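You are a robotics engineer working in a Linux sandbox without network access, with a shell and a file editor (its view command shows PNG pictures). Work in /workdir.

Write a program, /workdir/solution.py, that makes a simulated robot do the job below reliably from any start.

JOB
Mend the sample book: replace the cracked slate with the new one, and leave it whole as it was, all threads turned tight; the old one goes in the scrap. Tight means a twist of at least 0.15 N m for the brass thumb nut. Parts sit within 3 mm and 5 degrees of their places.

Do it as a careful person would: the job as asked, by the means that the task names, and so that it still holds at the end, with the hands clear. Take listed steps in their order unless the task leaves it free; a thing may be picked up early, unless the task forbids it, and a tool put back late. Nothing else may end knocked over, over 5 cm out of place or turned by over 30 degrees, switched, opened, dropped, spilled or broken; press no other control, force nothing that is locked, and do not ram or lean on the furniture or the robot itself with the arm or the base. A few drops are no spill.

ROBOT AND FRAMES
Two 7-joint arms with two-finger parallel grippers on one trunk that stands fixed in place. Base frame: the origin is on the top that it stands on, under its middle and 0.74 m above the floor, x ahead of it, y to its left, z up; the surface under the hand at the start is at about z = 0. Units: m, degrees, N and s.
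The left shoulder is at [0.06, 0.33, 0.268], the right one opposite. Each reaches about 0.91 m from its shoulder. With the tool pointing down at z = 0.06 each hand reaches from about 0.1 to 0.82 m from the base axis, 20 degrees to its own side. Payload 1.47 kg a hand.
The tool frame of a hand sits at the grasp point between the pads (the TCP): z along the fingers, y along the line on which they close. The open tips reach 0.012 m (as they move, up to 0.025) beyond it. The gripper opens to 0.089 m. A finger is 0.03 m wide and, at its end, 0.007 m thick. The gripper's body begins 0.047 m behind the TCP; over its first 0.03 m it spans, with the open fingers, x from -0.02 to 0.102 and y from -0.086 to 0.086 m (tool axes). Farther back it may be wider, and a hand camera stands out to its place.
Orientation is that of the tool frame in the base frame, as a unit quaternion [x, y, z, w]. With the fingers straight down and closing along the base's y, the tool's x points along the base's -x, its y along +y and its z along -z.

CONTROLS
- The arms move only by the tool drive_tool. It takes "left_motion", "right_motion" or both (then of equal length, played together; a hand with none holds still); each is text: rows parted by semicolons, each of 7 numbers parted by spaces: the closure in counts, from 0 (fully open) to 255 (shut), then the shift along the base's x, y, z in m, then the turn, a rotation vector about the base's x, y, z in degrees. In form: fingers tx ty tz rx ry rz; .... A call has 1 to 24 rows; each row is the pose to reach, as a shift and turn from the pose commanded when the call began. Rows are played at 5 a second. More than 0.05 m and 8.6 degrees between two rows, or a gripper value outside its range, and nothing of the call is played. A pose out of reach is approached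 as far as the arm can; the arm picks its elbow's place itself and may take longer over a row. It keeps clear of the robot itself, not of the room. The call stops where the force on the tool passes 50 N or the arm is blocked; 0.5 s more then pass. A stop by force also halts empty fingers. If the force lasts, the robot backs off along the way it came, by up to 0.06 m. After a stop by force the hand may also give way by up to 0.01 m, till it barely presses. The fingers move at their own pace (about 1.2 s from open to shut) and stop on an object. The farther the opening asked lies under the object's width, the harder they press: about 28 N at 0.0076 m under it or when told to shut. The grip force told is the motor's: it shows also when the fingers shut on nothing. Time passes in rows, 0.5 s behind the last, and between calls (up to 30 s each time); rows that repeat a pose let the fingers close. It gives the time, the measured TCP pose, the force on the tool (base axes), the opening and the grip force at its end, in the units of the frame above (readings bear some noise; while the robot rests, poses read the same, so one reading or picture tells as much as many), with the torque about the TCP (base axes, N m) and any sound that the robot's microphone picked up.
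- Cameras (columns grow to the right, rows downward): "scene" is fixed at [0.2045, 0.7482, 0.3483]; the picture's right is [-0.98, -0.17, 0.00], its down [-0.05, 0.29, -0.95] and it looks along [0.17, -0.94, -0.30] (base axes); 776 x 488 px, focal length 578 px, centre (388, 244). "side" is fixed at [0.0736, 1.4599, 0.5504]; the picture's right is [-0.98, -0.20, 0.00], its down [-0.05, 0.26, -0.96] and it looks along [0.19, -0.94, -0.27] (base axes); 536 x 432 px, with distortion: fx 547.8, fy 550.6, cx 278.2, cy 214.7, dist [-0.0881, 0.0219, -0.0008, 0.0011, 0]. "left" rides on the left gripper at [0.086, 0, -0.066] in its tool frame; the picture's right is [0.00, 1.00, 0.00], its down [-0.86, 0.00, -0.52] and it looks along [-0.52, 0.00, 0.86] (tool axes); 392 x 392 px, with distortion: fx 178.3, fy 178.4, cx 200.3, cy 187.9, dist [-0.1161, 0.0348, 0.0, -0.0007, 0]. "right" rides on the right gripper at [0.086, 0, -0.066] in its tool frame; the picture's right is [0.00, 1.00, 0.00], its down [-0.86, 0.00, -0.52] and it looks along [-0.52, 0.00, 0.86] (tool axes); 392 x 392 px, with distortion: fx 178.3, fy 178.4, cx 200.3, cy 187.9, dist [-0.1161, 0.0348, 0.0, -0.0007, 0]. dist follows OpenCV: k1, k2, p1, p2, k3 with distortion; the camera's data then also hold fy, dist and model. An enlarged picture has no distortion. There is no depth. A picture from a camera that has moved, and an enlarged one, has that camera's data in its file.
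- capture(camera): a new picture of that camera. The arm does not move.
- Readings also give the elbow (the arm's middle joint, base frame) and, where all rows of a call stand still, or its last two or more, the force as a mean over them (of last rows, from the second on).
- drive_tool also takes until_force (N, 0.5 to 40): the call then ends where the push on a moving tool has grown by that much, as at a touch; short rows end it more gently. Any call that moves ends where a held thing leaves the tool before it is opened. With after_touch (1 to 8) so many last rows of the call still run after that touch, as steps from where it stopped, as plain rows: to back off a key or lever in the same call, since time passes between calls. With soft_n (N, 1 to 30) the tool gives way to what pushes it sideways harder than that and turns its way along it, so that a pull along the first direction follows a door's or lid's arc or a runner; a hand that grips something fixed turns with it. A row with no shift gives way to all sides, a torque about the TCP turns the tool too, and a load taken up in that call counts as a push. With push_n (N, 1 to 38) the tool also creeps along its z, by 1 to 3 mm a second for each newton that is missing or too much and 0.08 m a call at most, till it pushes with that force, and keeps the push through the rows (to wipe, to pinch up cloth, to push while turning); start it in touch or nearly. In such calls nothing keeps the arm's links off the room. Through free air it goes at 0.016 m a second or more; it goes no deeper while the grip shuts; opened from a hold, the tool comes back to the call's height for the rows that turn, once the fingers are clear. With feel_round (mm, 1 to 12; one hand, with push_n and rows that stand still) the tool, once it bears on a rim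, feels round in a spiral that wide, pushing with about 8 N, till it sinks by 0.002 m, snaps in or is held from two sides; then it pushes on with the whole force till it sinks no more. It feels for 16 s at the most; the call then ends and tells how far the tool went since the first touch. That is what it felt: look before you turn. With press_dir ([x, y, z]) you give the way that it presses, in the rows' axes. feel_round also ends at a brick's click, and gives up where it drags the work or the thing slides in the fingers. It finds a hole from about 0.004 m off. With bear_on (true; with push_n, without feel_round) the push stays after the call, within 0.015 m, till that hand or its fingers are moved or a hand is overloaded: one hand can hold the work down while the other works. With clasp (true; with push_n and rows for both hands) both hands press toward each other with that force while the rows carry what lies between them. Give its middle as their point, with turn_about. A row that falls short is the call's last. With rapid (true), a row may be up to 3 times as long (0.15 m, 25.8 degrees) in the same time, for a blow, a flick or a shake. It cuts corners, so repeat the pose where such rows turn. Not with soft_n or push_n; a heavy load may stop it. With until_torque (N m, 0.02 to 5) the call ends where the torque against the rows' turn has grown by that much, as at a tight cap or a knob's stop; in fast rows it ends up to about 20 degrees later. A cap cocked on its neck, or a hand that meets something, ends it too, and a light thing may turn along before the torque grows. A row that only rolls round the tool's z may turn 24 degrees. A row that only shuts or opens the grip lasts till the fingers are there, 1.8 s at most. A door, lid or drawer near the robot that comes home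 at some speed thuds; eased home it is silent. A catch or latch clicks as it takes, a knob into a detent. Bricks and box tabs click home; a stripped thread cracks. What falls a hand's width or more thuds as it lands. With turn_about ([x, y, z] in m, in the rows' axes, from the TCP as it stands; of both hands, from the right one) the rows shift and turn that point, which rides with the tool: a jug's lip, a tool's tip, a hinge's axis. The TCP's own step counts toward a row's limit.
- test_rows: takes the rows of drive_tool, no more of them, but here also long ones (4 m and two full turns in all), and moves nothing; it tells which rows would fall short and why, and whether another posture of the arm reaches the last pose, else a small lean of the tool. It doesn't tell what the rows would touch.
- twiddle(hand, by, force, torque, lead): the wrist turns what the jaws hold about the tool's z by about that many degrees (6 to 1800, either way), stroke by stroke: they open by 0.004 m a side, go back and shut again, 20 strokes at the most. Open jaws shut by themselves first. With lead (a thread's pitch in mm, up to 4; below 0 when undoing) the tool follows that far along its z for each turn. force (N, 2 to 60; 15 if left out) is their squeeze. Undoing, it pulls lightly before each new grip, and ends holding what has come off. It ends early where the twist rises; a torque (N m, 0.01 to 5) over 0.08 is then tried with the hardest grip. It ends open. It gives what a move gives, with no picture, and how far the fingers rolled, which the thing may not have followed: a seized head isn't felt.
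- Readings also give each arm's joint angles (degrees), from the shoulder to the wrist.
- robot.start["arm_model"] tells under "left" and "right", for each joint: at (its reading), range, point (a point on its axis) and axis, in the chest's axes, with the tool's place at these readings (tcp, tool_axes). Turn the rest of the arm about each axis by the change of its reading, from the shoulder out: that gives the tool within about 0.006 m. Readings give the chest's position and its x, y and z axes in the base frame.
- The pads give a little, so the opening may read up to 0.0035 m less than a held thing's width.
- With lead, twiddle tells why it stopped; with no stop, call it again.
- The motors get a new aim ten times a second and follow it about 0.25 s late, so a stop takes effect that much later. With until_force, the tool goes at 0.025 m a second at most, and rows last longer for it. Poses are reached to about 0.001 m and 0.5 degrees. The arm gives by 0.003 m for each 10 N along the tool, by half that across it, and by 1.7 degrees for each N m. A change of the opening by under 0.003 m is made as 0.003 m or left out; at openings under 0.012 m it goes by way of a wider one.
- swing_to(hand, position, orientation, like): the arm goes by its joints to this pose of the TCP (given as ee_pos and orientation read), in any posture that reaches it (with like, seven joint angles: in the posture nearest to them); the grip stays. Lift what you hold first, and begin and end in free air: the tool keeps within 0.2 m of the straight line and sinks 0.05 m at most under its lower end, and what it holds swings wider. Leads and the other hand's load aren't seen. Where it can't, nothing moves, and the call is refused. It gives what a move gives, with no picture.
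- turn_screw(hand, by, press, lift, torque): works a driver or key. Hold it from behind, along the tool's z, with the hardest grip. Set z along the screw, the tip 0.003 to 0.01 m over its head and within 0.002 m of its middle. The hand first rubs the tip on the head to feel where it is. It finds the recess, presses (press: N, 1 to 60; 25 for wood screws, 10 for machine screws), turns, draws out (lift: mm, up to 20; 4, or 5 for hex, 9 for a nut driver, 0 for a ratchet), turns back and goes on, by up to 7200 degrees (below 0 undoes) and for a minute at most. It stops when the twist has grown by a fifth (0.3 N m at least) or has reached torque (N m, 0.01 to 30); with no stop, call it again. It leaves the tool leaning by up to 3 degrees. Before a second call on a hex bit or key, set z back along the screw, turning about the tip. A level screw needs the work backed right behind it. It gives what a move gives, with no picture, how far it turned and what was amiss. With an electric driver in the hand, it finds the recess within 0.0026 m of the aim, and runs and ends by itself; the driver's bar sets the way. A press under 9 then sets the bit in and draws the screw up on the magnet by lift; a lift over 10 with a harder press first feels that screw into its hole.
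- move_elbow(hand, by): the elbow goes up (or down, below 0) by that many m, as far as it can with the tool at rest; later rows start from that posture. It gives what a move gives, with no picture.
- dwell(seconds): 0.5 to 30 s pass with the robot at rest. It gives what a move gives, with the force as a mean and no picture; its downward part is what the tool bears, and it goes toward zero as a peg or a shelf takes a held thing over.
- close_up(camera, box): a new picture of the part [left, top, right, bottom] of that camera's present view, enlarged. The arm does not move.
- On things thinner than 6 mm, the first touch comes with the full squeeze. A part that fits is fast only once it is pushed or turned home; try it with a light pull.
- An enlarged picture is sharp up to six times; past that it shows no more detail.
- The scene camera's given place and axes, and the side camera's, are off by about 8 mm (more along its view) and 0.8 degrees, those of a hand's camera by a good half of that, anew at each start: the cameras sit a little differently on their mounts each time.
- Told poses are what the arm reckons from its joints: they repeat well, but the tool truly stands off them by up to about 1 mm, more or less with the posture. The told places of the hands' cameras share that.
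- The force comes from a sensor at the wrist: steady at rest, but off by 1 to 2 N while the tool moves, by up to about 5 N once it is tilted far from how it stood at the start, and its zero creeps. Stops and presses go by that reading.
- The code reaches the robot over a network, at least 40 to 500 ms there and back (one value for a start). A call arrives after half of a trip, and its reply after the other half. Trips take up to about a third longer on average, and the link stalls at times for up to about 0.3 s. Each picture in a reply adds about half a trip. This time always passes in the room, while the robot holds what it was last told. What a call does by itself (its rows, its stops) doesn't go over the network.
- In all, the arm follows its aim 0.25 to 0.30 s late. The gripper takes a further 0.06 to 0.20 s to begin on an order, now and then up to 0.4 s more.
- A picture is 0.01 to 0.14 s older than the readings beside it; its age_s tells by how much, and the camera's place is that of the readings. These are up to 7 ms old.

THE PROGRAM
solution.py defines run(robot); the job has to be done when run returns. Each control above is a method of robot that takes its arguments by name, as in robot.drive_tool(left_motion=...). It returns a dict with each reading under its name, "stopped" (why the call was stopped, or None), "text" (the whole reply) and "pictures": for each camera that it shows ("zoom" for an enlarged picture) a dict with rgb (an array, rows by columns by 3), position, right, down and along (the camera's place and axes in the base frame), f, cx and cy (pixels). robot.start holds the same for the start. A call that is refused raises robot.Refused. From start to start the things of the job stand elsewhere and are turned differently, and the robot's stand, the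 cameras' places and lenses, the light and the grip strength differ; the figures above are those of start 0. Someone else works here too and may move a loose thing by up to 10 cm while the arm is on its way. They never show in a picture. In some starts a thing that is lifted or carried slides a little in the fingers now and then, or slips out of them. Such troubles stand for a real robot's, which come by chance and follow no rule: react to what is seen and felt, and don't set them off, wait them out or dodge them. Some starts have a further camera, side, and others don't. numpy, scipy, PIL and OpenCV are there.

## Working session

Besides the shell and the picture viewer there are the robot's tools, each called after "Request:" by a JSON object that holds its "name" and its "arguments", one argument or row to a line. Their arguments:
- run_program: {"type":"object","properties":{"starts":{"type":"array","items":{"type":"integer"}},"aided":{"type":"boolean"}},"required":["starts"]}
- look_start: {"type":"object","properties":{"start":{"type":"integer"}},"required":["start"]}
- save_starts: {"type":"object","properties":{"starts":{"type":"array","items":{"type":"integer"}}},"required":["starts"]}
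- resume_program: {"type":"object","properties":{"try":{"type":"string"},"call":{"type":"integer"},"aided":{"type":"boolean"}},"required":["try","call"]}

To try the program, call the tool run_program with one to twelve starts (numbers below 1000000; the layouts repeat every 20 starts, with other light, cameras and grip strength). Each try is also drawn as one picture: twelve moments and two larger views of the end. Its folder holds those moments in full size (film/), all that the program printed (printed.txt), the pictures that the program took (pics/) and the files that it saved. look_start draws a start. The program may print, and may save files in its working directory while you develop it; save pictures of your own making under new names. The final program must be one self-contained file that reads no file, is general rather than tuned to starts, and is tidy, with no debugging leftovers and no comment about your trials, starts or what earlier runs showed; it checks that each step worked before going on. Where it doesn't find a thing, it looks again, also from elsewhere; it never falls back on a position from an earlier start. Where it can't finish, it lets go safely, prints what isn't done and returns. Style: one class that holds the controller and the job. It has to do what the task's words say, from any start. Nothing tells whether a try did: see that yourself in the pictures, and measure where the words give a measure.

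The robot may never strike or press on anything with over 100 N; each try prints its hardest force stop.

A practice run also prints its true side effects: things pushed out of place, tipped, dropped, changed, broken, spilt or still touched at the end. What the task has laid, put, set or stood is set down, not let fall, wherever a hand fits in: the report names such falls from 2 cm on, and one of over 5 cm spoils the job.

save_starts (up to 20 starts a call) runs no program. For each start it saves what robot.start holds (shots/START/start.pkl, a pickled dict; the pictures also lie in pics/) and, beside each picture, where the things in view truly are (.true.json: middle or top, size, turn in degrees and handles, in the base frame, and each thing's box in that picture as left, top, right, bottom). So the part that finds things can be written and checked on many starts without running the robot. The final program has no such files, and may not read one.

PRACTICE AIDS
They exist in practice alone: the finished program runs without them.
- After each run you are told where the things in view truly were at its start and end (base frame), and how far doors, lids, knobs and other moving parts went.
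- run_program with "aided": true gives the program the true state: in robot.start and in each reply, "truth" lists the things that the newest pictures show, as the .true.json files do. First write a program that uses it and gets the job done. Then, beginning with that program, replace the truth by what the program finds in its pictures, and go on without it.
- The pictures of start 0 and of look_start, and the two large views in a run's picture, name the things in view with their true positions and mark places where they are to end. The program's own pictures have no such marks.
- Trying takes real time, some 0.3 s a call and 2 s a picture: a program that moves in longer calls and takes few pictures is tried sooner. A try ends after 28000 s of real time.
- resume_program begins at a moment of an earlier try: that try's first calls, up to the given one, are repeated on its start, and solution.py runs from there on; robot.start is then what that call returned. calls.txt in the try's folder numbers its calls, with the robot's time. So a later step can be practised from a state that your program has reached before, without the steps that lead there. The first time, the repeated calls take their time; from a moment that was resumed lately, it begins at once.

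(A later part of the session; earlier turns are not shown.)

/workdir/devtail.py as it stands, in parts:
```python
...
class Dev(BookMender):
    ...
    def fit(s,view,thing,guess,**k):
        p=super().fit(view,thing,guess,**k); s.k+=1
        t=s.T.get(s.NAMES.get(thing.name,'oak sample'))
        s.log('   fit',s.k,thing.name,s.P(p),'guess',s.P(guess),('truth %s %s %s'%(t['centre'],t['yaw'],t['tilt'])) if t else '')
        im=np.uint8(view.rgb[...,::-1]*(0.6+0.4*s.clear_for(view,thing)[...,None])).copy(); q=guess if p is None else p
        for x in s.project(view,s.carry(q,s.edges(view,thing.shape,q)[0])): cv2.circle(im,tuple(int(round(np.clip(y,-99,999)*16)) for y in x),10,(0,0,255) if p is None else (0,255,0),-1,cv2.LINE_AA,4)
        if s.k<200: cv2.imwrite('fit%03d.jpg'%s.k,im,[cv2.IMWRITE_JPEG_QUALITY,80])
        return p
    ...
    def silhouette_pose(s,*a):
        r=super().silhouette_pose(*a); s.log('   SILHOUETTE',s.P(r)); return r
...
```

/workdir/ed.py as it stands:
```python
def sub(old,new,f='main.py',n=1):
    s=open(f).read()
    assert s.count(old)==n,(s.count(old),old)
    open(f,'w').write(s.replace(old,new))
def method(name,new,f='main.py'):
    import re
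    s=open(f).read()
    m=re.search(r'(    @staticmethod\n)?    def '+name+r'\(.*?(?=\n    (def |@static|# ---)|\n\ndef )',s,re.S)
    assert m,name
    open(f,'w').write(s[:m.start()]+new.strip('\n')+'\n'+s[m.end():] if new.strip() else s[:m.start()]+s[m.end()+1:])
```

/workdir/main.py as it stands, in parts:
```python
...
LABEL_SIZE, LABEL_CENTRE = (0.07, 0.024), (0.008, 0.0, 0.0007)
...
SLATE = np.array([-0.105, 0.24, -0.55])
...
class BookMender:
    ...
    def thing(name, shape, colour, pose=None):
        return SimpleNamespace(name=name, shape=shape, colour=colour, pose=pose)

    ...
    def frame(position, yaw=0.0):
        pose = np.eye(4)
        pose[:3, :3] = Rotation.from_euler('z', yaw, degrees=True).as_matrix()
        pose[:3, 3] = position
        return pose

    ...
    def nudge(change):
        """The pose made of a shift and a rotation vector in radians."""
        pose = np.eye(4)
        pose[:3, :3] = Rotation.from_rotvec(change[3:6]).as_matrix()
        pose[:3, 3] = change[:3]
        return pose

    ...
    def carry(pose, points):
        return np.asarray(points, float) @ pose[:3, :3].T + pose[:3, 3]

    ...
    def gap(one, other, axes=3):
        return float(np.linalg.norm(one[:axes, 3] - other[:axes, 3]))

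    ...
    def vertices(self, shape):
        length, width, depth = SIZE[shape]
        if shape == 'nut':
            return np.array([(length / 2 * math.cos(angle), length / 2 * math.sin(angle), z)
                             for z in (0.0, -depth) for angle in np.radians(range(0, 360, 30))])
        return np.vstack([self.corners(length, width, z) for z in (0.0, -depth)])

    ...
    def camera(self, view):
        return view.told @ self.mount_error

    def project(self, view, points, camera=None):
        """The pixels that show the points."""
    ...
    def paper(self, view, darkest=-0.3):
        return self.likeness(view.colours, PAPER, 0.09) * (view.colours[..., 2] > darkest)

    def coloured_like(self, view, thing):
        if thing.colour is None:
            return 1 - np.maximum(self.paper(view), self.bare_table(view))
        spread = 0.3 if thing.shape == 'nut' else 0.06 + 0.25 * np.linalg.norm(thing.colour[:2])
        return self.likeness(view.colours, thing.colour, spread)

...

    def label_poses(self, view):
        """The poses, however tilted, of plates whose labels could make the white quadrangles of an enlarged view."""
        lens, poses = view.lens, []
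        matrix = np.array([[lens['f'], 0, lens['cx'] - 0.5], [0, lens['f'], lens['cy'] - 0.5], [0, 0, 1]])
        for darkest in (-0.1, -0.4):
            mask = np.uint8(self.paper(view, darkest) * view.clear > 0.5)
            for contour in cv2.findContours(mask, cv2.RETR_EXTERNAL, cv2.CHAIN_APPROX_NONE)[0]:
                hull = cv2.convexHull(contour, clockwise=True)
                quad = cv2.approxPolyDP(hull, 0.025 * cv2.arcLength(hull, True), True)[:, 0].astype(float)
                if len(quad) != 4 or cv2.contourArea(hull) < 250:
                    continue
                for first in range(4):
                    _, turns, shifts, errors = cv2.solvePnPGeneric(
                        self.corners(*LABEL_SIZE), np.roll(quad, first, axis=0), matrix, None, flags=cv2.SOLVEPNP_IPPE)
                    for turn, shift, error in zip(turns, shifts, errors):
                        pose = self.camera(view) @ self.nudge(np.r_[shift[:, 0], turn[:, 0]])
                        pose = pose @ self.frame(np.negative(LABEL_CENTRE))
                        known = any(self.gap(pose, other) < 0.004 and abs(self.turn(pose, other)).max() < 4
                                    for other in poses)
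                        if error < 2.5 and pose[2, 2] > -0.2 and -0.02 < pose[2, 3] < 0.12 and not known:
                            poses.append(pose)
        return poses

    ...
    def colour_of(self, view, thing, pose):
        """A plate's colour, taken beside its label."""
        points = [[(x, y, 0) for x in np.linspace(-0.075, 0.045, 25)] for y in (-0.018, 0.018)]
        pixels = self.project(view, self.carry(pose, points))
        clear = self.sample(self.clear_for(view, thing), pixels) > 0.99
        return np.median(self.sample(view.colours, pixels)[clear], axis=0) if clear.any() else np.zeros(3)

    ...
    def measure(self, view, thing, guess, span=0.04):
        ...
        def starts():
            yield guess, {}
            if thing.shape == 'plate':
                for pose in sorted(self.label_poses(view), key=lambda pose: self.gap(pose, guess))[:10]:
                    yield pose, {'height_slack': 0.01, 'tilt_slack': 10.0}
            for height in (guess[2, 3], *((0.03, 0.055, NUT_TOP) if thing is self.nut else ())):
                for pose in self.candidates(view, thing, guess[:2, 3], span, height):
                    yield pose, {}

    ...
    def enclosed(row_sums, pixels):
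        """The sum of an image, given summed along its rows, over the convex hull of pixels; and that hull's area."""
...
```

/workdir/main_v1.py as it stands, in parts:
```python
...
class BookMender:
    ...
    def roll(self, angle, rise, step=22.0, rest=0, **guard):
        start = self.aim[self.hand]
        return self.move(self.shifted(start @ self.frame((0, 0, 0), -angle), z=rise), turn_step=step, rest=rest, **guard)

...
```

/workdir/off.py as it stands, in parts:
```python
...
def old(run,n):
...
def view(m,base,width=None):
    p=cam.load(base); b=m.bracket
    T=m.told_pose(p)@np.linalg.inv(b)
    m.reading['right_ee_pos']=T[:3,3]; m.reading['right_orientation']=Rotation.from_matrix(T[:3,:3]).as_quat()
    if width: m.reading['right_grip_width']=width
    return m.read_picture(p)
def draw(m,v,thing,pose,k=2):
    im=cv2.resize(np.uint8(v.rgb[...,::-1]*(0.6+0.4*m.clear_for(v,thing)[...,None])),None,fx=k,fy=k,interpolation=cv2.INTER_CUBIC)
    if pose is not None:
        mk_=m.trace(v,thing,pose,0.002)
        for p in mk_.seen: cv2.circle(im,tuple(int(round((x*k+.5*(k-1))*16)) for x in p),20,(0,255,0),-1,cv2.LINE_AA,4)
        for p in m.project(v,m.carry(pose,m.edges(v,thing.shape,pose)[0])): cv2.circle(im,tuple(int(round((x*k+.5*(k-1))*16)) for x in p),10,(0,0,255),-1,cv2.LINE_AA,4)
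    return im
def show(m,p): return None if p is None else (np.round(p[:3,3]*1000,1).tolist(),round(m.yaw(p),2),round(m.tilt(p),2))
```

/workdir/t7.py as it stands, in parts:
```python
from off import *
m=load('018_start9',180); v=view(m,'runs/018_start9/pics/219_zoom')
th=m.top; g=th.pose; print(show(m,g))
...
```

View /workdir/v/a.png

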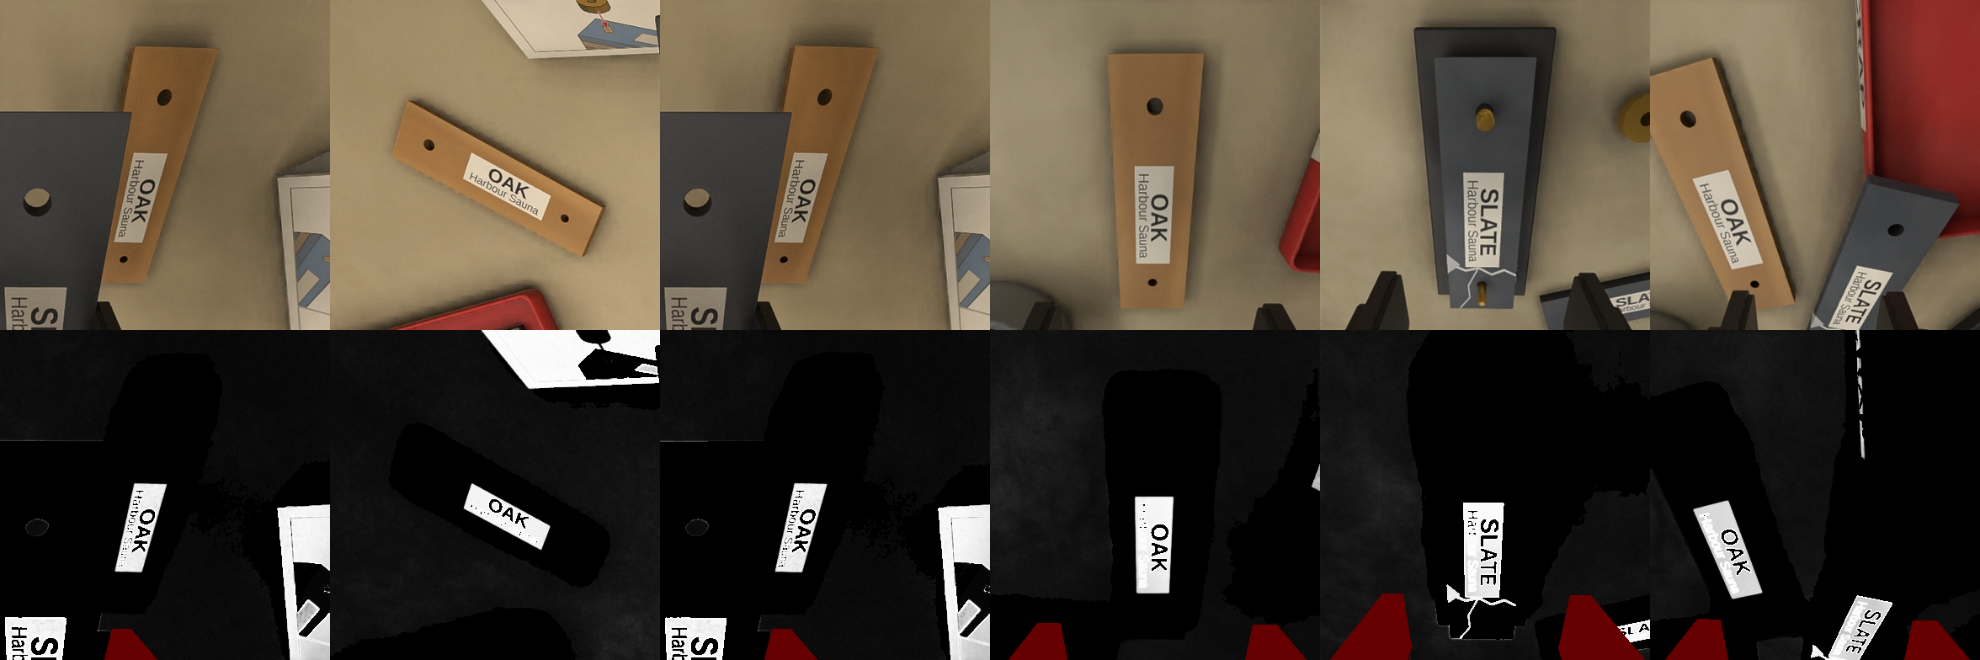

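```bash
cd /workdir && cat > e.py <<'EOF'
from ed import *
method('label_poses','''
    def quadrangles(self, view):
        """The corners of the white patches in a view that could be labels, with thin spurs cut off."""
        for darkest in (-0.1, -0.4):
            mask = np.uint8(self.paper(view, darkest) * view.clear > 0.5)
            for contour in cv2.findContours(mask, cv2.RETR_EXTERNAL, cv2.CHAIN_APPROX_NONE)[0]:
                if cv2.contourArea(contour) < 250:
                    continue
                patch = cv2.drawContours(np.zeros_like(mask), [contour], -1, 1, cv2.FILLED)
                size = 1 + 2 * int(0.4 * cv2.distanceTransform(patch, cv2.DIST_L2, 3).max())
                core = cv2.morphologyEx(patch, cv2.MORPH_OPEN, cv2.getStructuringElement(cv2.MORPH_ELLIPSE, (size, size)))
                outline = max(cv2.findContours(core, cv2.RETR_EXTERNAL, cv2.CHAIN_APPROX_NONE)[0], key=len)[:, 0]
                centre, sides, angle = cv2.minAreaRect(outline)
                along, across = ((outline - centre) @ self.frame((0, 0, 0), angle)[:2, :2] / np.maximum(sides, 1)).T
                lines = []
                for depth, run in ((along, across), (-across, along), (-along, across), (across, along)):
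                    points = outline[(depth > 0.2) & (abs(run) < 0.75 * depth)]
                    if len(points) > 3:
                        dx, dy, x, y = cv2.fitLine(points, cv2.DIST_HUBER, 0, 0.01, 0.01)[:, 0]
                        lines.append(np.array([dy, -dx, dx * y - dy * x - 0.0]))
                if len(lines) == 4:
                    corners = np.cross(lines, np.roll(lines, 1, axis=0))
                    yield np.float64(corners[:, :2] / corners[:, 2:])

    def label_poses(self, view):
        """The poses, however tilted, of plates whose labels could show in an enlarged view; the most level first."""
        lens, poses = view.lens, []
        matrix = np.array([[lens['f'], 0, lens['cx'] - 0.5], [0, lens['f'], lens['cy'] - 0.5], [0, 0, 1]])
        for quadrangle, first in itertools.product(self.quadrangles(view), range(4)):
            _, turns, shifts, errors = cv2.solvePnPGeneric(
                self.corners(*LABEL_SIZE), np.roll(quadrangle, first, axis=0), matrix, None, flags=cv2.SOLVEPNP_IPPE)
            for turn, shift, error in zip(turns, shifts, errors):
                pose = self.camera(view) @ self.nudge(np.r_[shift[:, 0], turn[:, 0]])
                pose = pose @ self.frame(np.negative(LABEL_CENTRE))
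                known = any(self.gap(pose, other) < 0.004 and abs(self.turn(pose, other)).max() < 4 for other in poses)
                if error < 2.5 and pose[2, 2] > -0.2 and -0.025 < pose[2, 3] < 0.12 and not known:
                    poses.append(pose)
        return sorted(poses, key=self.tilt)
''')
sub(" - dy * x - 0.0]"," - dy * x]")
EOF
python3 e.py; cat > t9.py <<'EOF'
from off import *
ims=[]
for run,n,pics in (('018_start9',239,['285','289','290','291','293','303']),('018_start14',206,['213','214','225','230','231','232','233','236','242'])):
    m=old(run,n)
    for p in pics:
        base=f'runs/{run}/pics/{p}_zoom'
        v=view(m,base,0.066)
        t=time.time(); L=m.label_poses(v); print(run,p,len(L),'%.2fs'%(time.time()-t))
        th=m.thing('s','plate',SLATE); best=None
        for q in L:
            f=m.fit(v,th,q,height_slack=0.01,tilt_slack=10.0); print('   ',show(m,q),'->',show(m,f))
            if f is not None and best is None and np.linalg.norm((m.colour_of(v,th,f)-SLATE)[:2])<0.16: best=f
        im=draw(m,v,th,best,1)
        for q in m.quadrangles(v): cv2.polylines(im,[np.int32(np.clip(q,-999,999))],True,(255,0,0),1)
        cv2.putText(im,p,(5,20),0,.6,(0,0,255),2); ims.append(cv2.resize(im,(392,392)))
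while len(ims)%5: ims.append(ims[0]*0)
cv2.imwrite('v/a.png',np.vstack([np.hstack(ims[i:i+5]) for i in range(0,len(ims),5)]))
EOF
python3 t9.py
```

```text
018_start9 285 6 0.09s
    ([369.6, 100.2, 30.4], 171.96, 6.1) -> ([368.2, 100.0, 26.4], 171.75, 8.99)
    ([368.1, 100.1, 26.4], 171.74, 8.57) -> ([368.2, 100.0, 26.4], 171.75, 8.99)
    ([352.4, 102.3, 28.6], -8.26, 8.57) -> None
    ([357.8, 101.9, 32.6], -11.83, 44.45) -> None
    ([369.3, 99.5, 21.8], 168.17, 44.45) -> ([368.2, 100.0, 26.5], 171.75, 8.99)
    ([360.0, 101.9, 36.4], -12.18, 46.65) -> None
018_start9 289 11 0.08s
    ([369.7, 98.8, 33.3], 171.99, 5.09) -> ([369.0, 98.7, 26.3], 171.76, 8.71)
    ([353.8, 101.0, 33.3], -8.01, 5.09) -> None
    ([368.7, 98.7, 24.0], 171.72, 10.33) -> ([369.0, 98.7, 26.2], 171.74, 8.98)
    ([353.0, 101.0, 26.2], -8.28, 10.33) -> None
    ([368.7, 98.6, 24.0], 171.72, 12.63) -> ([369.0, 98.7, 26.3], 171.76, 8.71)
    ([353.0, 100.9, 26.3], -8.28, 12.63) -> None
    ([369.8, 98.8, 31.0], 171.55, 16.18) -> ([369.0, 98.7, 26.3], 171.75, 8.94)
    ([354.6, 101.0, 35.5], -8.45, 16.18) -> None
    ([408.2, 136.9, -23.8], -105.18, 73.39) -> None
    ([407.0, 132.3, -8.5], 74.82, 73.39) -> None
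    ([408.9, 136.3, -11.1], -133.62, 76.53) -> None
018_start9 290 20 0.10s
    ([369.6, 98.8, 31.2], 171.9, 2.93) -> ([369.1, 98.7, 27.0], 171.75, 8.44)
    ([353.7, 101.0, 31.9], -8.1, 2.93) -> None
    ([229.9, 195.2, 31.7], -71.13, 7.34) -> None
    ([235.0, 180.2, 33.1], 108.87, 7.34) -> ([240.2, 175.5, 43.5], 105.6, 8.44)
    ([368.7, 98.7, 23.6], 171.79, 9.7) -> ([369.1, 98.7, 26.7], 171.75, 8.66)
    ([353.0, 101.0, 25.8], -8.21, 9.7) -> None
    ([242.8, 177.0, 52.1], 109.97, 10.43) -> ([240.5, 175.4, 44.1], 105.75, 8.26)
    ([237.4, 191.8, 49.8], -70.03, 10.43) -> None
    ([368.7, 98.6, 23.5], 171.78, 12.08) -> ([369.1, 98.7, 26.6], 171.74, 8.62)
    ([353.0, 100.9, 25.9], -8.22, 12.08) -> None
    ([369.7, 98.7, 29.6], 171.58, 13.94) -> ([369.1, 98.7, 26.7], 171.74, 8.7)
    ([354.3, 101.0, 33.5], -8.42, 13.94) -> None
    ([231.9, 193.2, 36.9], -85.87, 55.36) -> ([229.4, 193.9, 30.7], -81.29, 45.27)
    ([232.9, 179.9, 28.0], 94.13, 55.36) -> None
    ([239.7, 189.6, 55.6], -87.38, 58.32) -> None
    ([240.3, 176.7, 46.1], 92.62, 58.32) -> None
    ([408.5, 136.4, -18.0], -108.3, 72.81) -> None
    ([407.0, 131.9, -2.7], 71.7, 72.81) -> None
    ([409.2, 135.7, -2.7], -135.8, 76.46) -> None
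    ([406.4, 132.9, -18.2], 44.2, 76.46) -> None
018_start9 291 16 0.09s
    ([369.8, 98.8, 33.1], 171.96, 3.33) -> ([369.0, 98.7, 26.1], 171.75, 8.72)
    ([353.9, 101.0, 33.4], -8.04, 3.33) -> None
    ([352.9, 101.0, 25.4], -8.23, 9.71) -> None
    ([368.6, 98.7, 23.3], 171.77, 9.71) -> ([369.0, 98.7, 26.0], 171.72, 9.02)
    ([368.6, 98.6, 23.1], 171.73, 12.71) -> ([369.0, 98.7, 26.1], 171.75, 8.69)
    ([353.0, 100.9, 25.5], -8.27, 12.71) -> None
    ([369.9, 98.7, 31.1], 171.55, 15.39) -> ([369.1, 98.7, 26.1], 171.74, 8.9)
    ([354.7, 101.0, 35.4], -8.45, 15.39) -> None
    ([407.2, 130.8, 6.5], 72.22, 71.97) -> None
    ([408.7, 135.5, -8.7], -107.78, 71.97) -> None
    ([406.8, 132.1, -7.4], 72.82, 72.83) -> None
    ([408.2, 136.7, -22.7], -107.18, 72.83) -> None
    ([409.4, 134.6, 11.1], -133.14, 76.47) -> None
    ([406.6, 131.6, -4.4], 46.86, 76.47) -> None
    ([406.2, 133.2, -22.1], 45.07, 76.47) -> None
    ([409.0, 136.0, -6.6], -134.93, 76.47) -> None
018_start9 293 7 0.08s
    ([369.6, 99.7, 30.4], 171.43, 6.05) -> ([368.1, 99.9, 26.4], 171.79, 8.68)
    ([368.0, 99.9, 26.2], 171.9, 8.23) -> ([368.1, 99.9, 26.4], 171.79, 8.7)
    ([352.3, 102.1, 28.4], -8.1, 8.23) -> None
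    ([358.6, 101.3, 33.1], -8.8, 48.3) -> None
    ([369.2, 99.7, 21.1], 171.2, 48.3) -> ([368.1, 99.9, 26.4], 171.79, 8.72)
    ([404.8, 135.4, -0.0], 98.96, 68.69) -> None
    ([403.7, 142.3, -14.4], -81.04, 68.69) -> None
018_start9 303 8 0.09s
    ([349.0, 67.6, 22.4], -3.6, 1.51) -> None
    ([364.9, 66.6, 22.8], 176.4, 1.51) -> ([363.8, 66.2, 20.2], 176.46, 0.36)
    ([351.3, 68.1, 26.8], -2.72, 3.53) -> None
    ([367.3, 67.3, 27.8], 177.28, 3.53) -> ([363.8, 66.2, 20.3], 176.47, 0.32)
    ([357.8, 68.2, 29.7], -18.35, 60.08) -> None
    ([366.4, 65.4, 16.5], 161.65, 60.08) -> None
    ([415.5, 104.3, 50.6], -84.59, 87.79) -> None
    ([415.6, 103.3, 66.6], 95.41, 87.79) -> None
018_start14 213 7 0.08s
    ([221.8, -145.2, 50.1], 29.34, 11.43) -> None
    ([235.7, -137.4, 50.4], -150.66, 11.43) -> ([234.3, -138.3, 45.7], -150.2, 0.19)
    ([237.2, -136.5, 54.4], -150.13, 12.54) -> ([234.3, -138.3, 45.7], -150.2, 0.18)
    ([201.5, -348.2, -15.0], -117.07, 26.68) -> None
    ([194.9, -361.2, -21.7], 62.93, 26.68) -> None
    ([206.5, -334.2, -3.2], -115.93, 26.93) -> None
    ([200.1, -347.3, -9.7], 64.07, 26.93) -> None
018_start14 214 6 0.08s
    ([221.9, -145.2, 50.4], 29.39, 11.48) -> None
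    ([235.9, -137.4, 50.7], -150.61, 11.48) -> ([234.2, -138.4, 45.5], -150.22, 0.26)
    ([223.5, -144.3, 54.1], 29.83, 13.07) -> None
    ([237.4, -136.4, 54.9], -150.17, 13.07) -> ([234.2, -138.4, 45.6], -150.22, 0.25)
    ([195.1, -360.9, -21.0], 64.15, 26.02) -> None
    ([201.6, -347.7, -14.7], -115.85, 26.02) -> None
018_start14 225 8 0.09s
    ([135.8, 88.9, 3.8], -99.41, 2.7) -> ([138.3, 90.5, 9.6], -100.11, 0.75)
    ([133.1, 73.2, 4.4], 80.59, 2.7) -> None
    ([201.6, 13.1, 39.2], -125.81, 16.01) -> None
    ([192.5, 0.5, 35.0], 54.19, 16.01) -> None
    ([193.2, 3.4, 38.4], 54.61, 16.52) -> None
    ([202.1, 16.0, 42.8], -125.39, 16.52) -> None
    ([135.7, 77.6, 9.3], 95.76, 57.58) -> None
    ([134.4, 90.5, -0.0], -84.24, 57.58) -> ([138.3, 90.5, 9.6], -100.04, 1.16)
018_start14 230 12 0.08s
    ([135.0, 91.2, -1.1], -99.51, 3.86) -> ([140.3, 91.5, 8.3], -100.32, 0.08)
    ([132.4, 75.4, -0.7], 80.49, 3.86) -> None
    ([188.0, -9.9, 14.3], 53.87, 12.91) -> None
    ([197.3, 2.8, 16.8], -126.13, 12.91) -> None
    ([204.5, 5.9, 32.6], -126.43, 13.16) -> None
    ([195.2, -6.8, 29.6], 53.57, 13.16) -> None
    ([194.9, 2.6, 10.3], -102.77, 58.86) -> None
    ([192.8, -6.9, 23.0], 77.23, 58.86) -> None
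    ([200.1, -3.6, 38.7], 78.22, 60.45) -> None
    ([202.1, 5.7, 25.9], -101.78, 60.45) -> None
    ([132.8, 75.8, 1.0], 85.64, 62.48) -> None
    ([134.0, 91.5, -2.0], -94.36, 62.48) -> None
018_start14 231 8 0.10s
    ([223.2, -330.1, 8.3], 137.47, 0.41) -> None
    ([211.4, -319.3, 8.2], -42.53, 0.41) -> ([212.2, -317.7, 10.2], -42.88, 0.22)
    ([214.6, -313.0, 15.9], -43.29, 1.52) -> ([212.4, -317.2, 10.8], -42.99, 0.29)
    ([226.2, -324.0, 15.8], 136.71, 1.52) -> None
    ([226.6, -321.9, 18.8], 152.99, 84.83) -> None
    ([212.9, -315.0, 14.1], -27.01, 84.83) -> ([211.6, -317.9, 10.6], -38.15, 80.42)
    ([223.5, -328.3, 11.2], 152.06, 85.85) -> None
    ([209.9, -321.1, 6.7], -27.94, 85.85) -> ([211.4, -318.2, 10.1], -38.14, 80.41)
018_start14 232 12 0.09s
    ([130.8, 75.3, -3.5], 81.37, 4.71) -> None
    ([133.2, 91.1, -4.3], -98.63, 4.71) -> ([140.1, 91.5, 8.0], -100.3, 0.12)
    ([198.0, 3.1, 18.4], -126.3, 12.09) -> None
    ([188.7, -9.6, 15.7], 53.7, 12.09) -> None
    ([203.9, 5.6, 31.4], -126.48, 14.46) -> None
    ([194.5, -7.0, 28.5], 53.52, 14.46) -> None
    ([201.5, 5.4, 24.7], -102.09, 59.42) -> None
    ([199.5, -3.9, 37.5], 77.91, 59.42) -> None
    ([195.5, 2.9, 11.8], -102.47, 60.01) -> None
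    ([193.4, -6.6, 24.6], 77.53, 60.01) -> None
    ([132.4, 91.3, -4.7], -95.35, 62.17) -> None
    ([130.9, 75.6, -2.2], 84.65, 62.17) -> None
018_start14 233 4 0.08s
    ([384.2, -336.4, -5.6], 69.45, 2.17) -> None
    ([389.8, -321.4, -5.8], -110.55, 2.17) -> ([390.9, -310.1, 8.0], -110.4, 0.39)
    ([385.5, -328.8, 2.5], 31.65, 78.86) -> None
    ([389.9, -326.1, -12.7], -148.35, 78.86) -> None
018_start14 236 8 0.07s
    ([203.0, 3.3, 30.8], -120.71, 3.14) -> ([201.8, 4.2, 28.2], -127.06, 12.26)
    ([194.8, -10.4, 30.4], 59.29, 3.14) -> None
    ([199.5, 6.0, 23.3], -122.63, 5.18) -> ([201.2, 4.6, 26.9], -126.76, 11.78)
    ([190.9, -7.5, 21.9], 57.37, 5.18) -> None
    ([202.5, 3.6, 30.8], -121.7, 57.07) -> ([202.8, 2.7, 31.8], -123.87, 57.26)
    ([194.1, -10.0, 29.8], 58.3, 57.07) -> None
    ([198.8, 6.6, 22.6], -119.64, 58.77) -> ([202.7, 2.8, 31.6], -123.85, 57.28)
    ([190.9, -7.3, 22.6], 60.36, 58.77) -> None
018_start14 242 12 0.11s
    ([124.9, 118.3, -15.3], -101.83, 2.24) -> None
    ([121.6, 102.6, -15.8], 78.17, 2.24) -> None
    ([205.0, -33.4, 53.0], 58.27, 6.34) -> None
    ([213.3, -19.9, 54.8], -121.73, 6.34) -> ([206.0, -9.3, 41.1], -127.3, 12.5)
    ([195.1, -14.6, 32.3], 54.35, 10.8) -> None
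    ([204.3, -1.8, 35.3], -125.65, 10.8) -> ([204.5, -5.2, 37.3], -127.31, 12.5)
    ([117.9, 107.5, -20.7], 20.16, 80.86) -> ([118.9, 109.2, -20.3], 15.72, 84.91)
    ([127.7, 111.1, -8.7], -159.84, 80.86) -> None
    ([193.3, -12.7, 30.4], 39.04, 86.84) -> None
    ([204.5, -3.6, 37.5], -140.96, 86.84) -> None
    ([202.2, -30.1, 49.4], 34.13, 89.17) -> None
    ([213.6, -22.4, 57.6], -145.87, 89.17) -> ([212.6, -20.9, 55.7], -142.54, 86.96)
```

View /workdir/v/a.png

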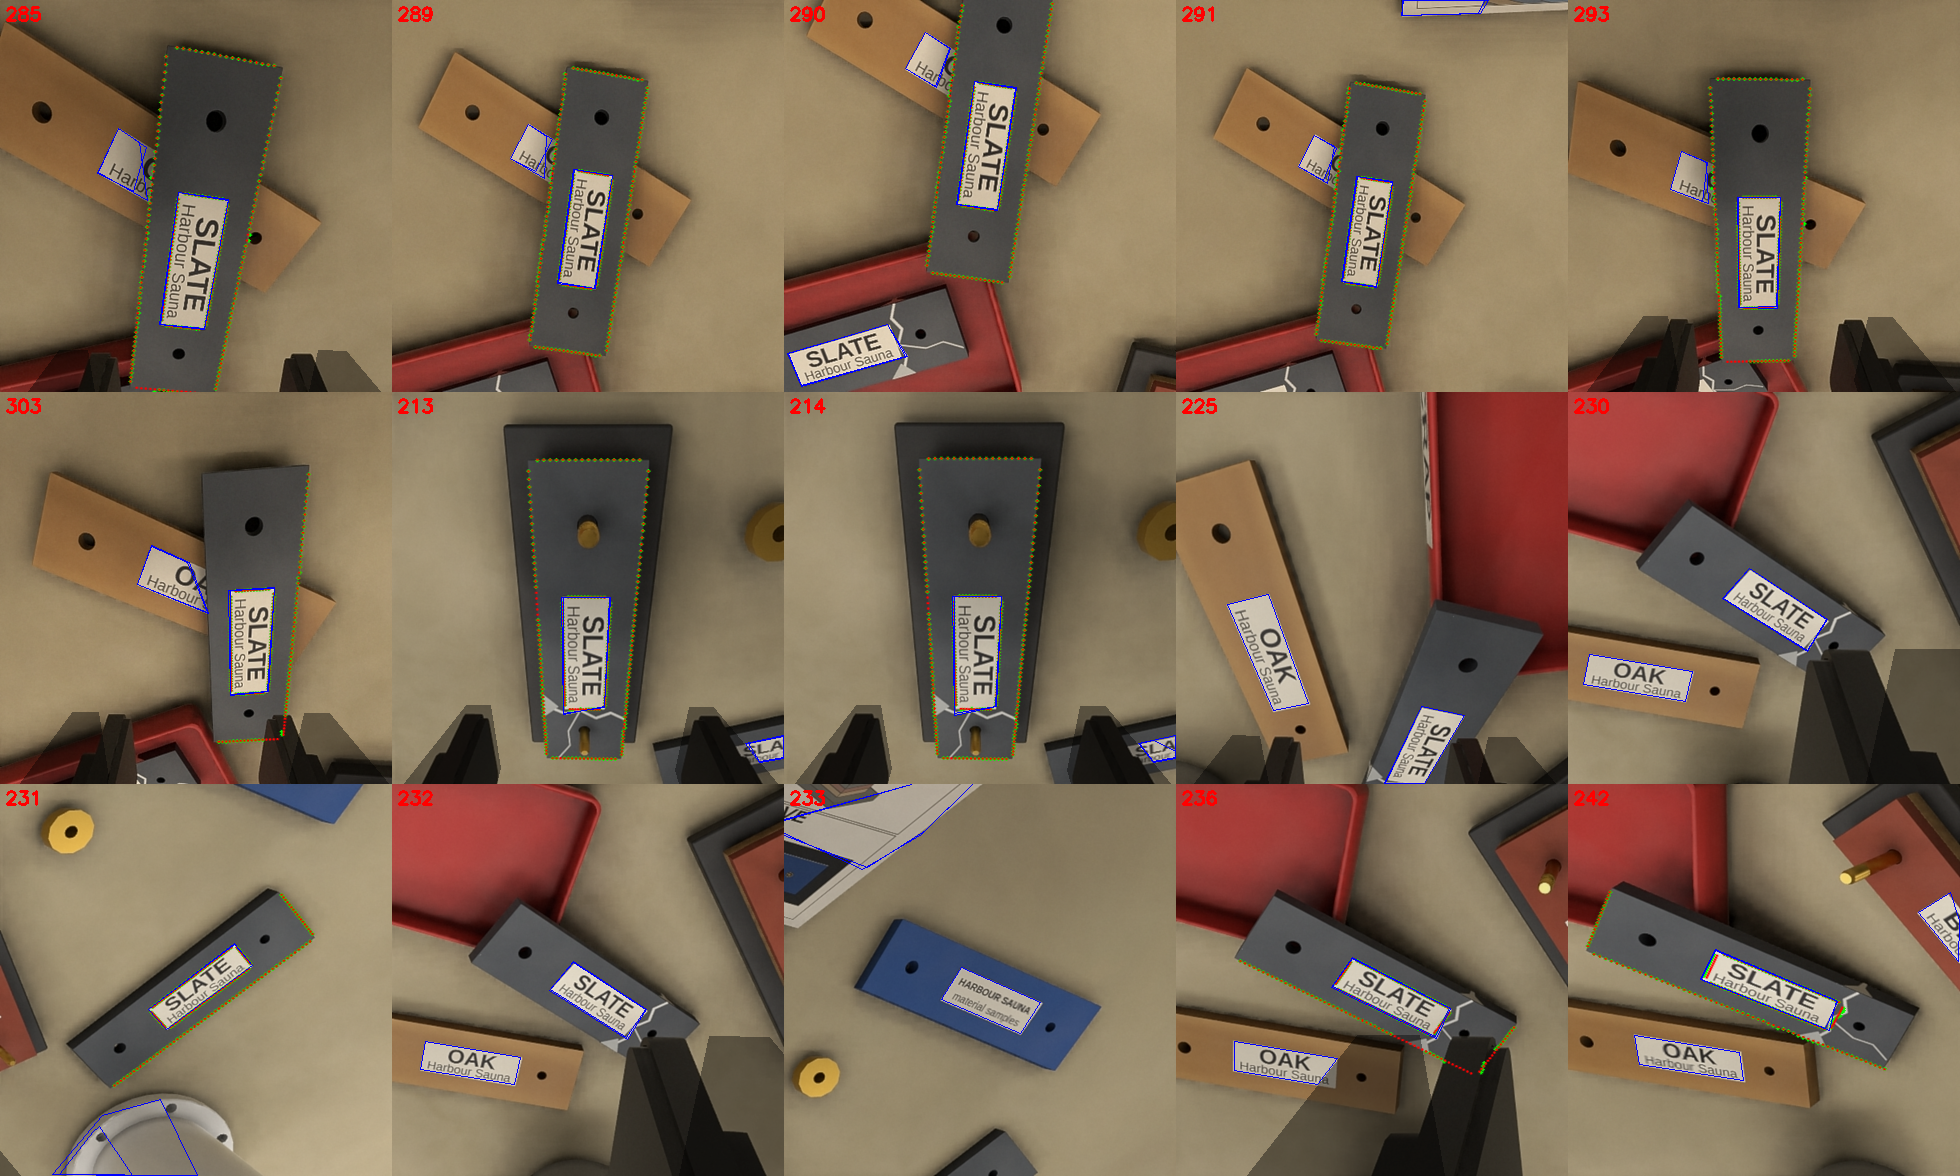

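```bash
cd /workdir && cat > e.py <<'EOF'
from ed import *
sub("if error < 2.5 and pose[2, 2] > -0.2 and -0.025","if error < 2.5 and pose[2, 2] > 0.7 and -0.025")
sub('"""The poses, however tilted, of plates whose labels could show in an enlarged view; the most level first."""','"""The poses of level or leaning plates whose labels could show in an enlarged view; the most level first."""')
sub("""                for pose in sorted(self.label_poses(view), key=lambda pose: self.gap(pose, guess))[:10]:
                    yield pose, {'height_slack': 0.01, 'tilt_slack': 10.0}""","""                for pose in self.label_poses(view):
                    yield pose, {'height_slack': 0.01, 'tilt_slack': 10.0}""")
EOF
python3 e.py; grep -v '^[0-9]' runs/018_start14/log.txt | cut -c1-200 | sed -n 18,36p; cat > t9.py <<'EOF'
from off import *
m=old('018_start14',135)
ims=[];V=[]
for p in ['140','145','146','148']:
    v=view(m,f'runs/018_start14/pics/{p}_zoom',0.044); V.append(v)
print(show(m,m.nut.pose))
t=time.time(); q=m.silhouette_pose(V,m.nut,m.nut.pose); print(show(m,q),time.time()-t)
for v in V:
    im=np.uint8(v.rgb[...,::-1]).copy()
    if q is not None: cv2.polylines(im,[cv2.convexHull(np.int32(m.project(v,m.carry(q,m.vertices('nut')))))],True,(0,255,0),1)
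    mk=np.uint8(255*m.coloured_like(v,m.nut))
    ims.append(np.vstack([im,np.dstack([mk]*3)]))
cv2.imwrite('v/a.png',np.hstack(ims))
EOF
python3 t9.py
```

```text
   fit 12 thumb nut None guess (273.2 -124.4 14.0 y0.00 t0.00,0.00) truth [0.292, -0.105, 0.08] -44.0 40
   fit 13 thumb nut None guess (288.2 -112.4 14.0 y119.33 t0.00,0.00) truth [0.292, -0.105, 0.08] -44.0 40
   fit 14 thumb nut None guess (253.7 -145.4 14.0 y0.00 t0.00,0.00) truth [0.292, -0.105, 0.08] -44.0 40
   fit 15 thumb nut None guess (273.0 -96.5 14.0 y0.00 t0.00,0.00) truth [0.292, -0.105, 0.08] -44.0 40
   fit 16 thumb nut None guess (273.0 -96.5 14.0 y0.00 t0.00,0.00) truth [0.292, -0.105, 0.08] -44.0 40
   fit 17 thumb nut (293.2 -104.8 79.8 y-0.00 t-0.00,0.00) guess (294.0 -105.5 79.4 y0.00 t0.00,0.00) truth [0.292, -0.105, 0.08] -44.0 40
   fit 18 thumb nut None guess (293.2 -104.8 79.4 y-0.00 t-0.00,0.00) truth [0.292, -0.105, 0.08] -44.0 40
   fit 19 thumb nut None guess (291.7 -107.8 79.4 y0.00 t0.00,0.00) truth [0.292, -0.105, 0.08] -44.0 40
   fit 20 thumb nut (293.1 -106.9 83.8 y-0.00 t-0.00,-0.00) guess (293.2 -104.8 79.4 y-0.00 t-0.00,0.00) truth [0.292, -0.105, 0.08] -44.0 40
   fit 21 thumb nut None guess (330.1 -210.4 126.2 y-103.80 t0.17,0.12) truth [0.331, -0.209, 0.122] -148.0 46
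   in hand False (0.4 0.3 -13.9 y-44.05 t0.06,0.15)
   state 136
   fit 22 thumb nut None guess (330.7 -210.4 17.1 y-103.80 t-0.00,0.00) truth [0.332, -0.201, 0.007] -132.0 0
   fit 23 thumb nut (331.0 -202.8 14.4 y0.00 t0.00,0.00) guess (332.2 -202.9 17.1 y0.00 t0.00,0.00) truth [0.332, -0.201, 0.007] -132.0 0
   state 138
   fit 24 cover (234.3 -138.1 66.1 y-150.21 t0.01,-0.03) guess (234.9 -137.4 65.4 y-150.06 t-0.00,0.00) truth [0.235, -0.136, 0.061] -150.0 0
   state 140
   fit 25 cover (234.3 -138.0 66.0 y-150.19 t0.04,-0.15) guess (234.3 -138.1 66.1 y-150.21 t-0.00,0.00) truth [0.235, -0.136, 0.061] -150.0 0
   fit 26 cover (390.0 -309.5 125.3 y-110.25 t0.10,0.19) guess (390.1 -309.6 125.0 y-110.27 t0.16,0.30) truth [0.391, -0.308, 0.12] -110.0 1
([288.2, -112.4, 14.0], 119.33, 0.0)
None 1.5217792987823486
```

View /workdir/v/a.png

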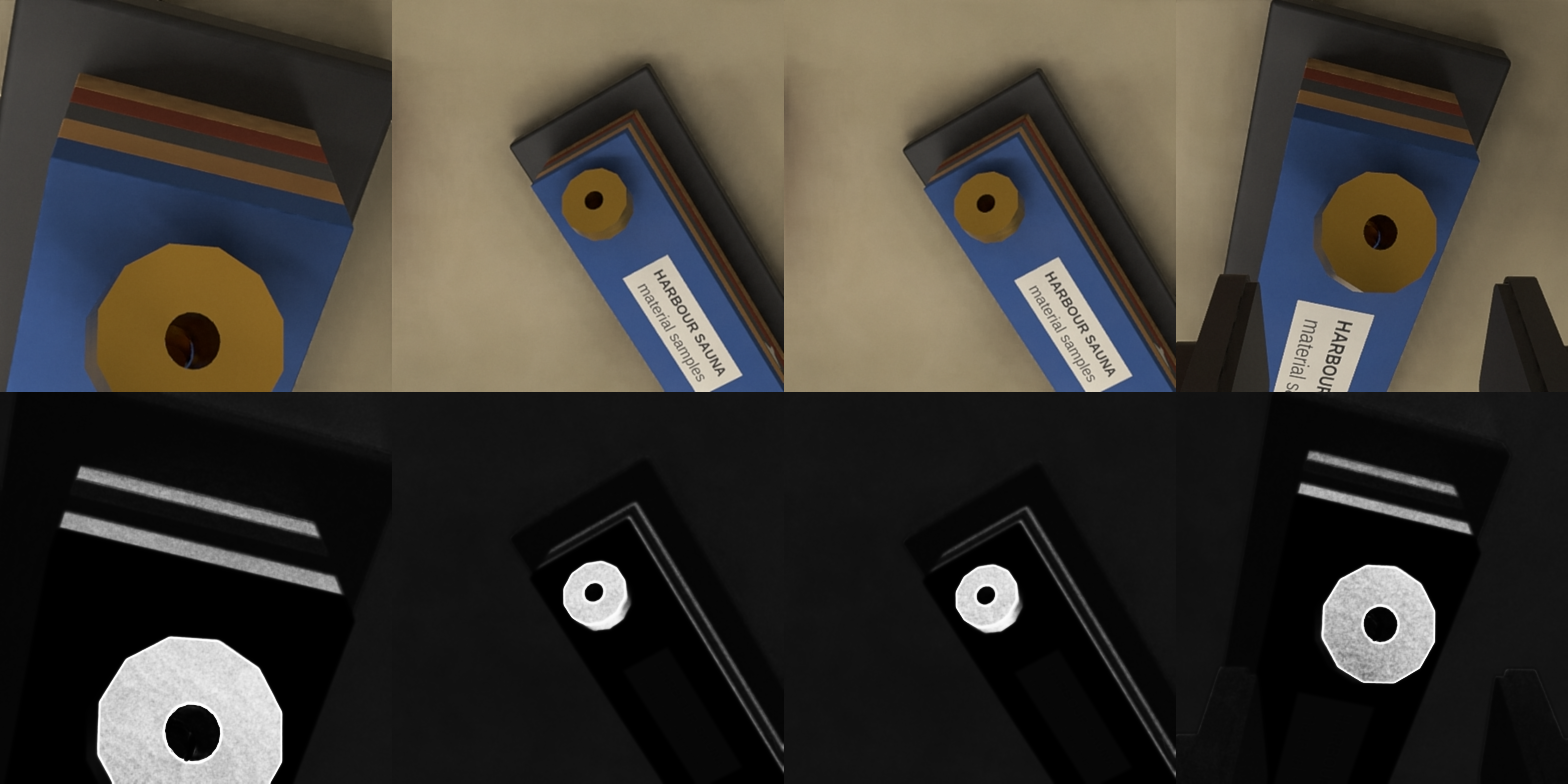

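```bash
cd /workdir && cat > t9.py <<'EOF'
from off import *
m=old('018_start14',135)
print(show(m,m.top.pose))
ims=[];V=[]
for p in ['140','145','146','148']:
    v=view(m,f'runs/018_start14/pics/{p}_zoom',0.044); V.append(v); print(m.camera(v)[:3,3])
import main
om=main.minimize
def mm(f,x,**k):
    r=om(f,x,**k); print(r.x,r.fun,r.nfev); return r
main.minimize=mm
oe=m.frame
q=m.silhouette_pose(V,m.nut,m.nut.pose)
L=np.ones((100,100),np.float32); print(m.enclosed(np.cumsum(L,1),np.array([[10,10],[50,12],[48,70],[12,60.]])))
EOF
python3 t9.py
```

```text
([234.9, -137.4, 65.4], -150.06, 0.0)
[ 0.3454 -0.0539  0.2064]
[ 0.4283 -0.1682  0.5197]
[ 0.4283 -0.1682  0.5197]
[ 0.3497 -0.0465  0.2064]
[-0.0132 -0.0007 -0.0022  0.6303  0.6053  0.22  ] -15254.835571289062 250
[-0.0132 -0.0011 -0.0031  0.7099  0.7704  0.6232] -15696.956176757812 250
[-0.0123 -0.0002 -0.0012  0.6283  1.0008  0.4944] -15873.321899414062 236
[-0.0138 -0.0002 -0.0033  0.0588  0.5841  1.4666] -16464.571655273438 250
[-0.0138 -0.0004 -0.0047 -0.2059  0.366   0.4194] -16622.888793945312 250
[-0.0131 -0.0003 -0.0021 -0.1242 -0.5906  0.2424] -15409.545776367188 250
[-0.0135 -0.0007 -0.0024  0.5648  0.1227  0.3963] -14985.983154296875 250
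[-0.0149 -0.0011 -0.0053  2.122  -0.2019  0.4437] -15486.748291015625 250
[-0.0132  0.0008 -0.0001  1.4334  1.7084 -0.2151] -15678.761474609375 250
[-0.0129 -0.0006 -0.0033 -0.0885  1.2977 -0.0515] -15417.647094726562 250
[-0.014  -0.     -0.0023 -0.9714 -0.0492  1.0449] -15747.449951171875 250
[-0.0132  0.0008 -0.0002 -0.9368 -0.2526  0.5946] -15622.849975585938 250
[-0.0135 -0.0006 -0.0019  0.3047 -0.1204  0.3176] -15089.52392578125 250
(2052.0, 2052.0)
```

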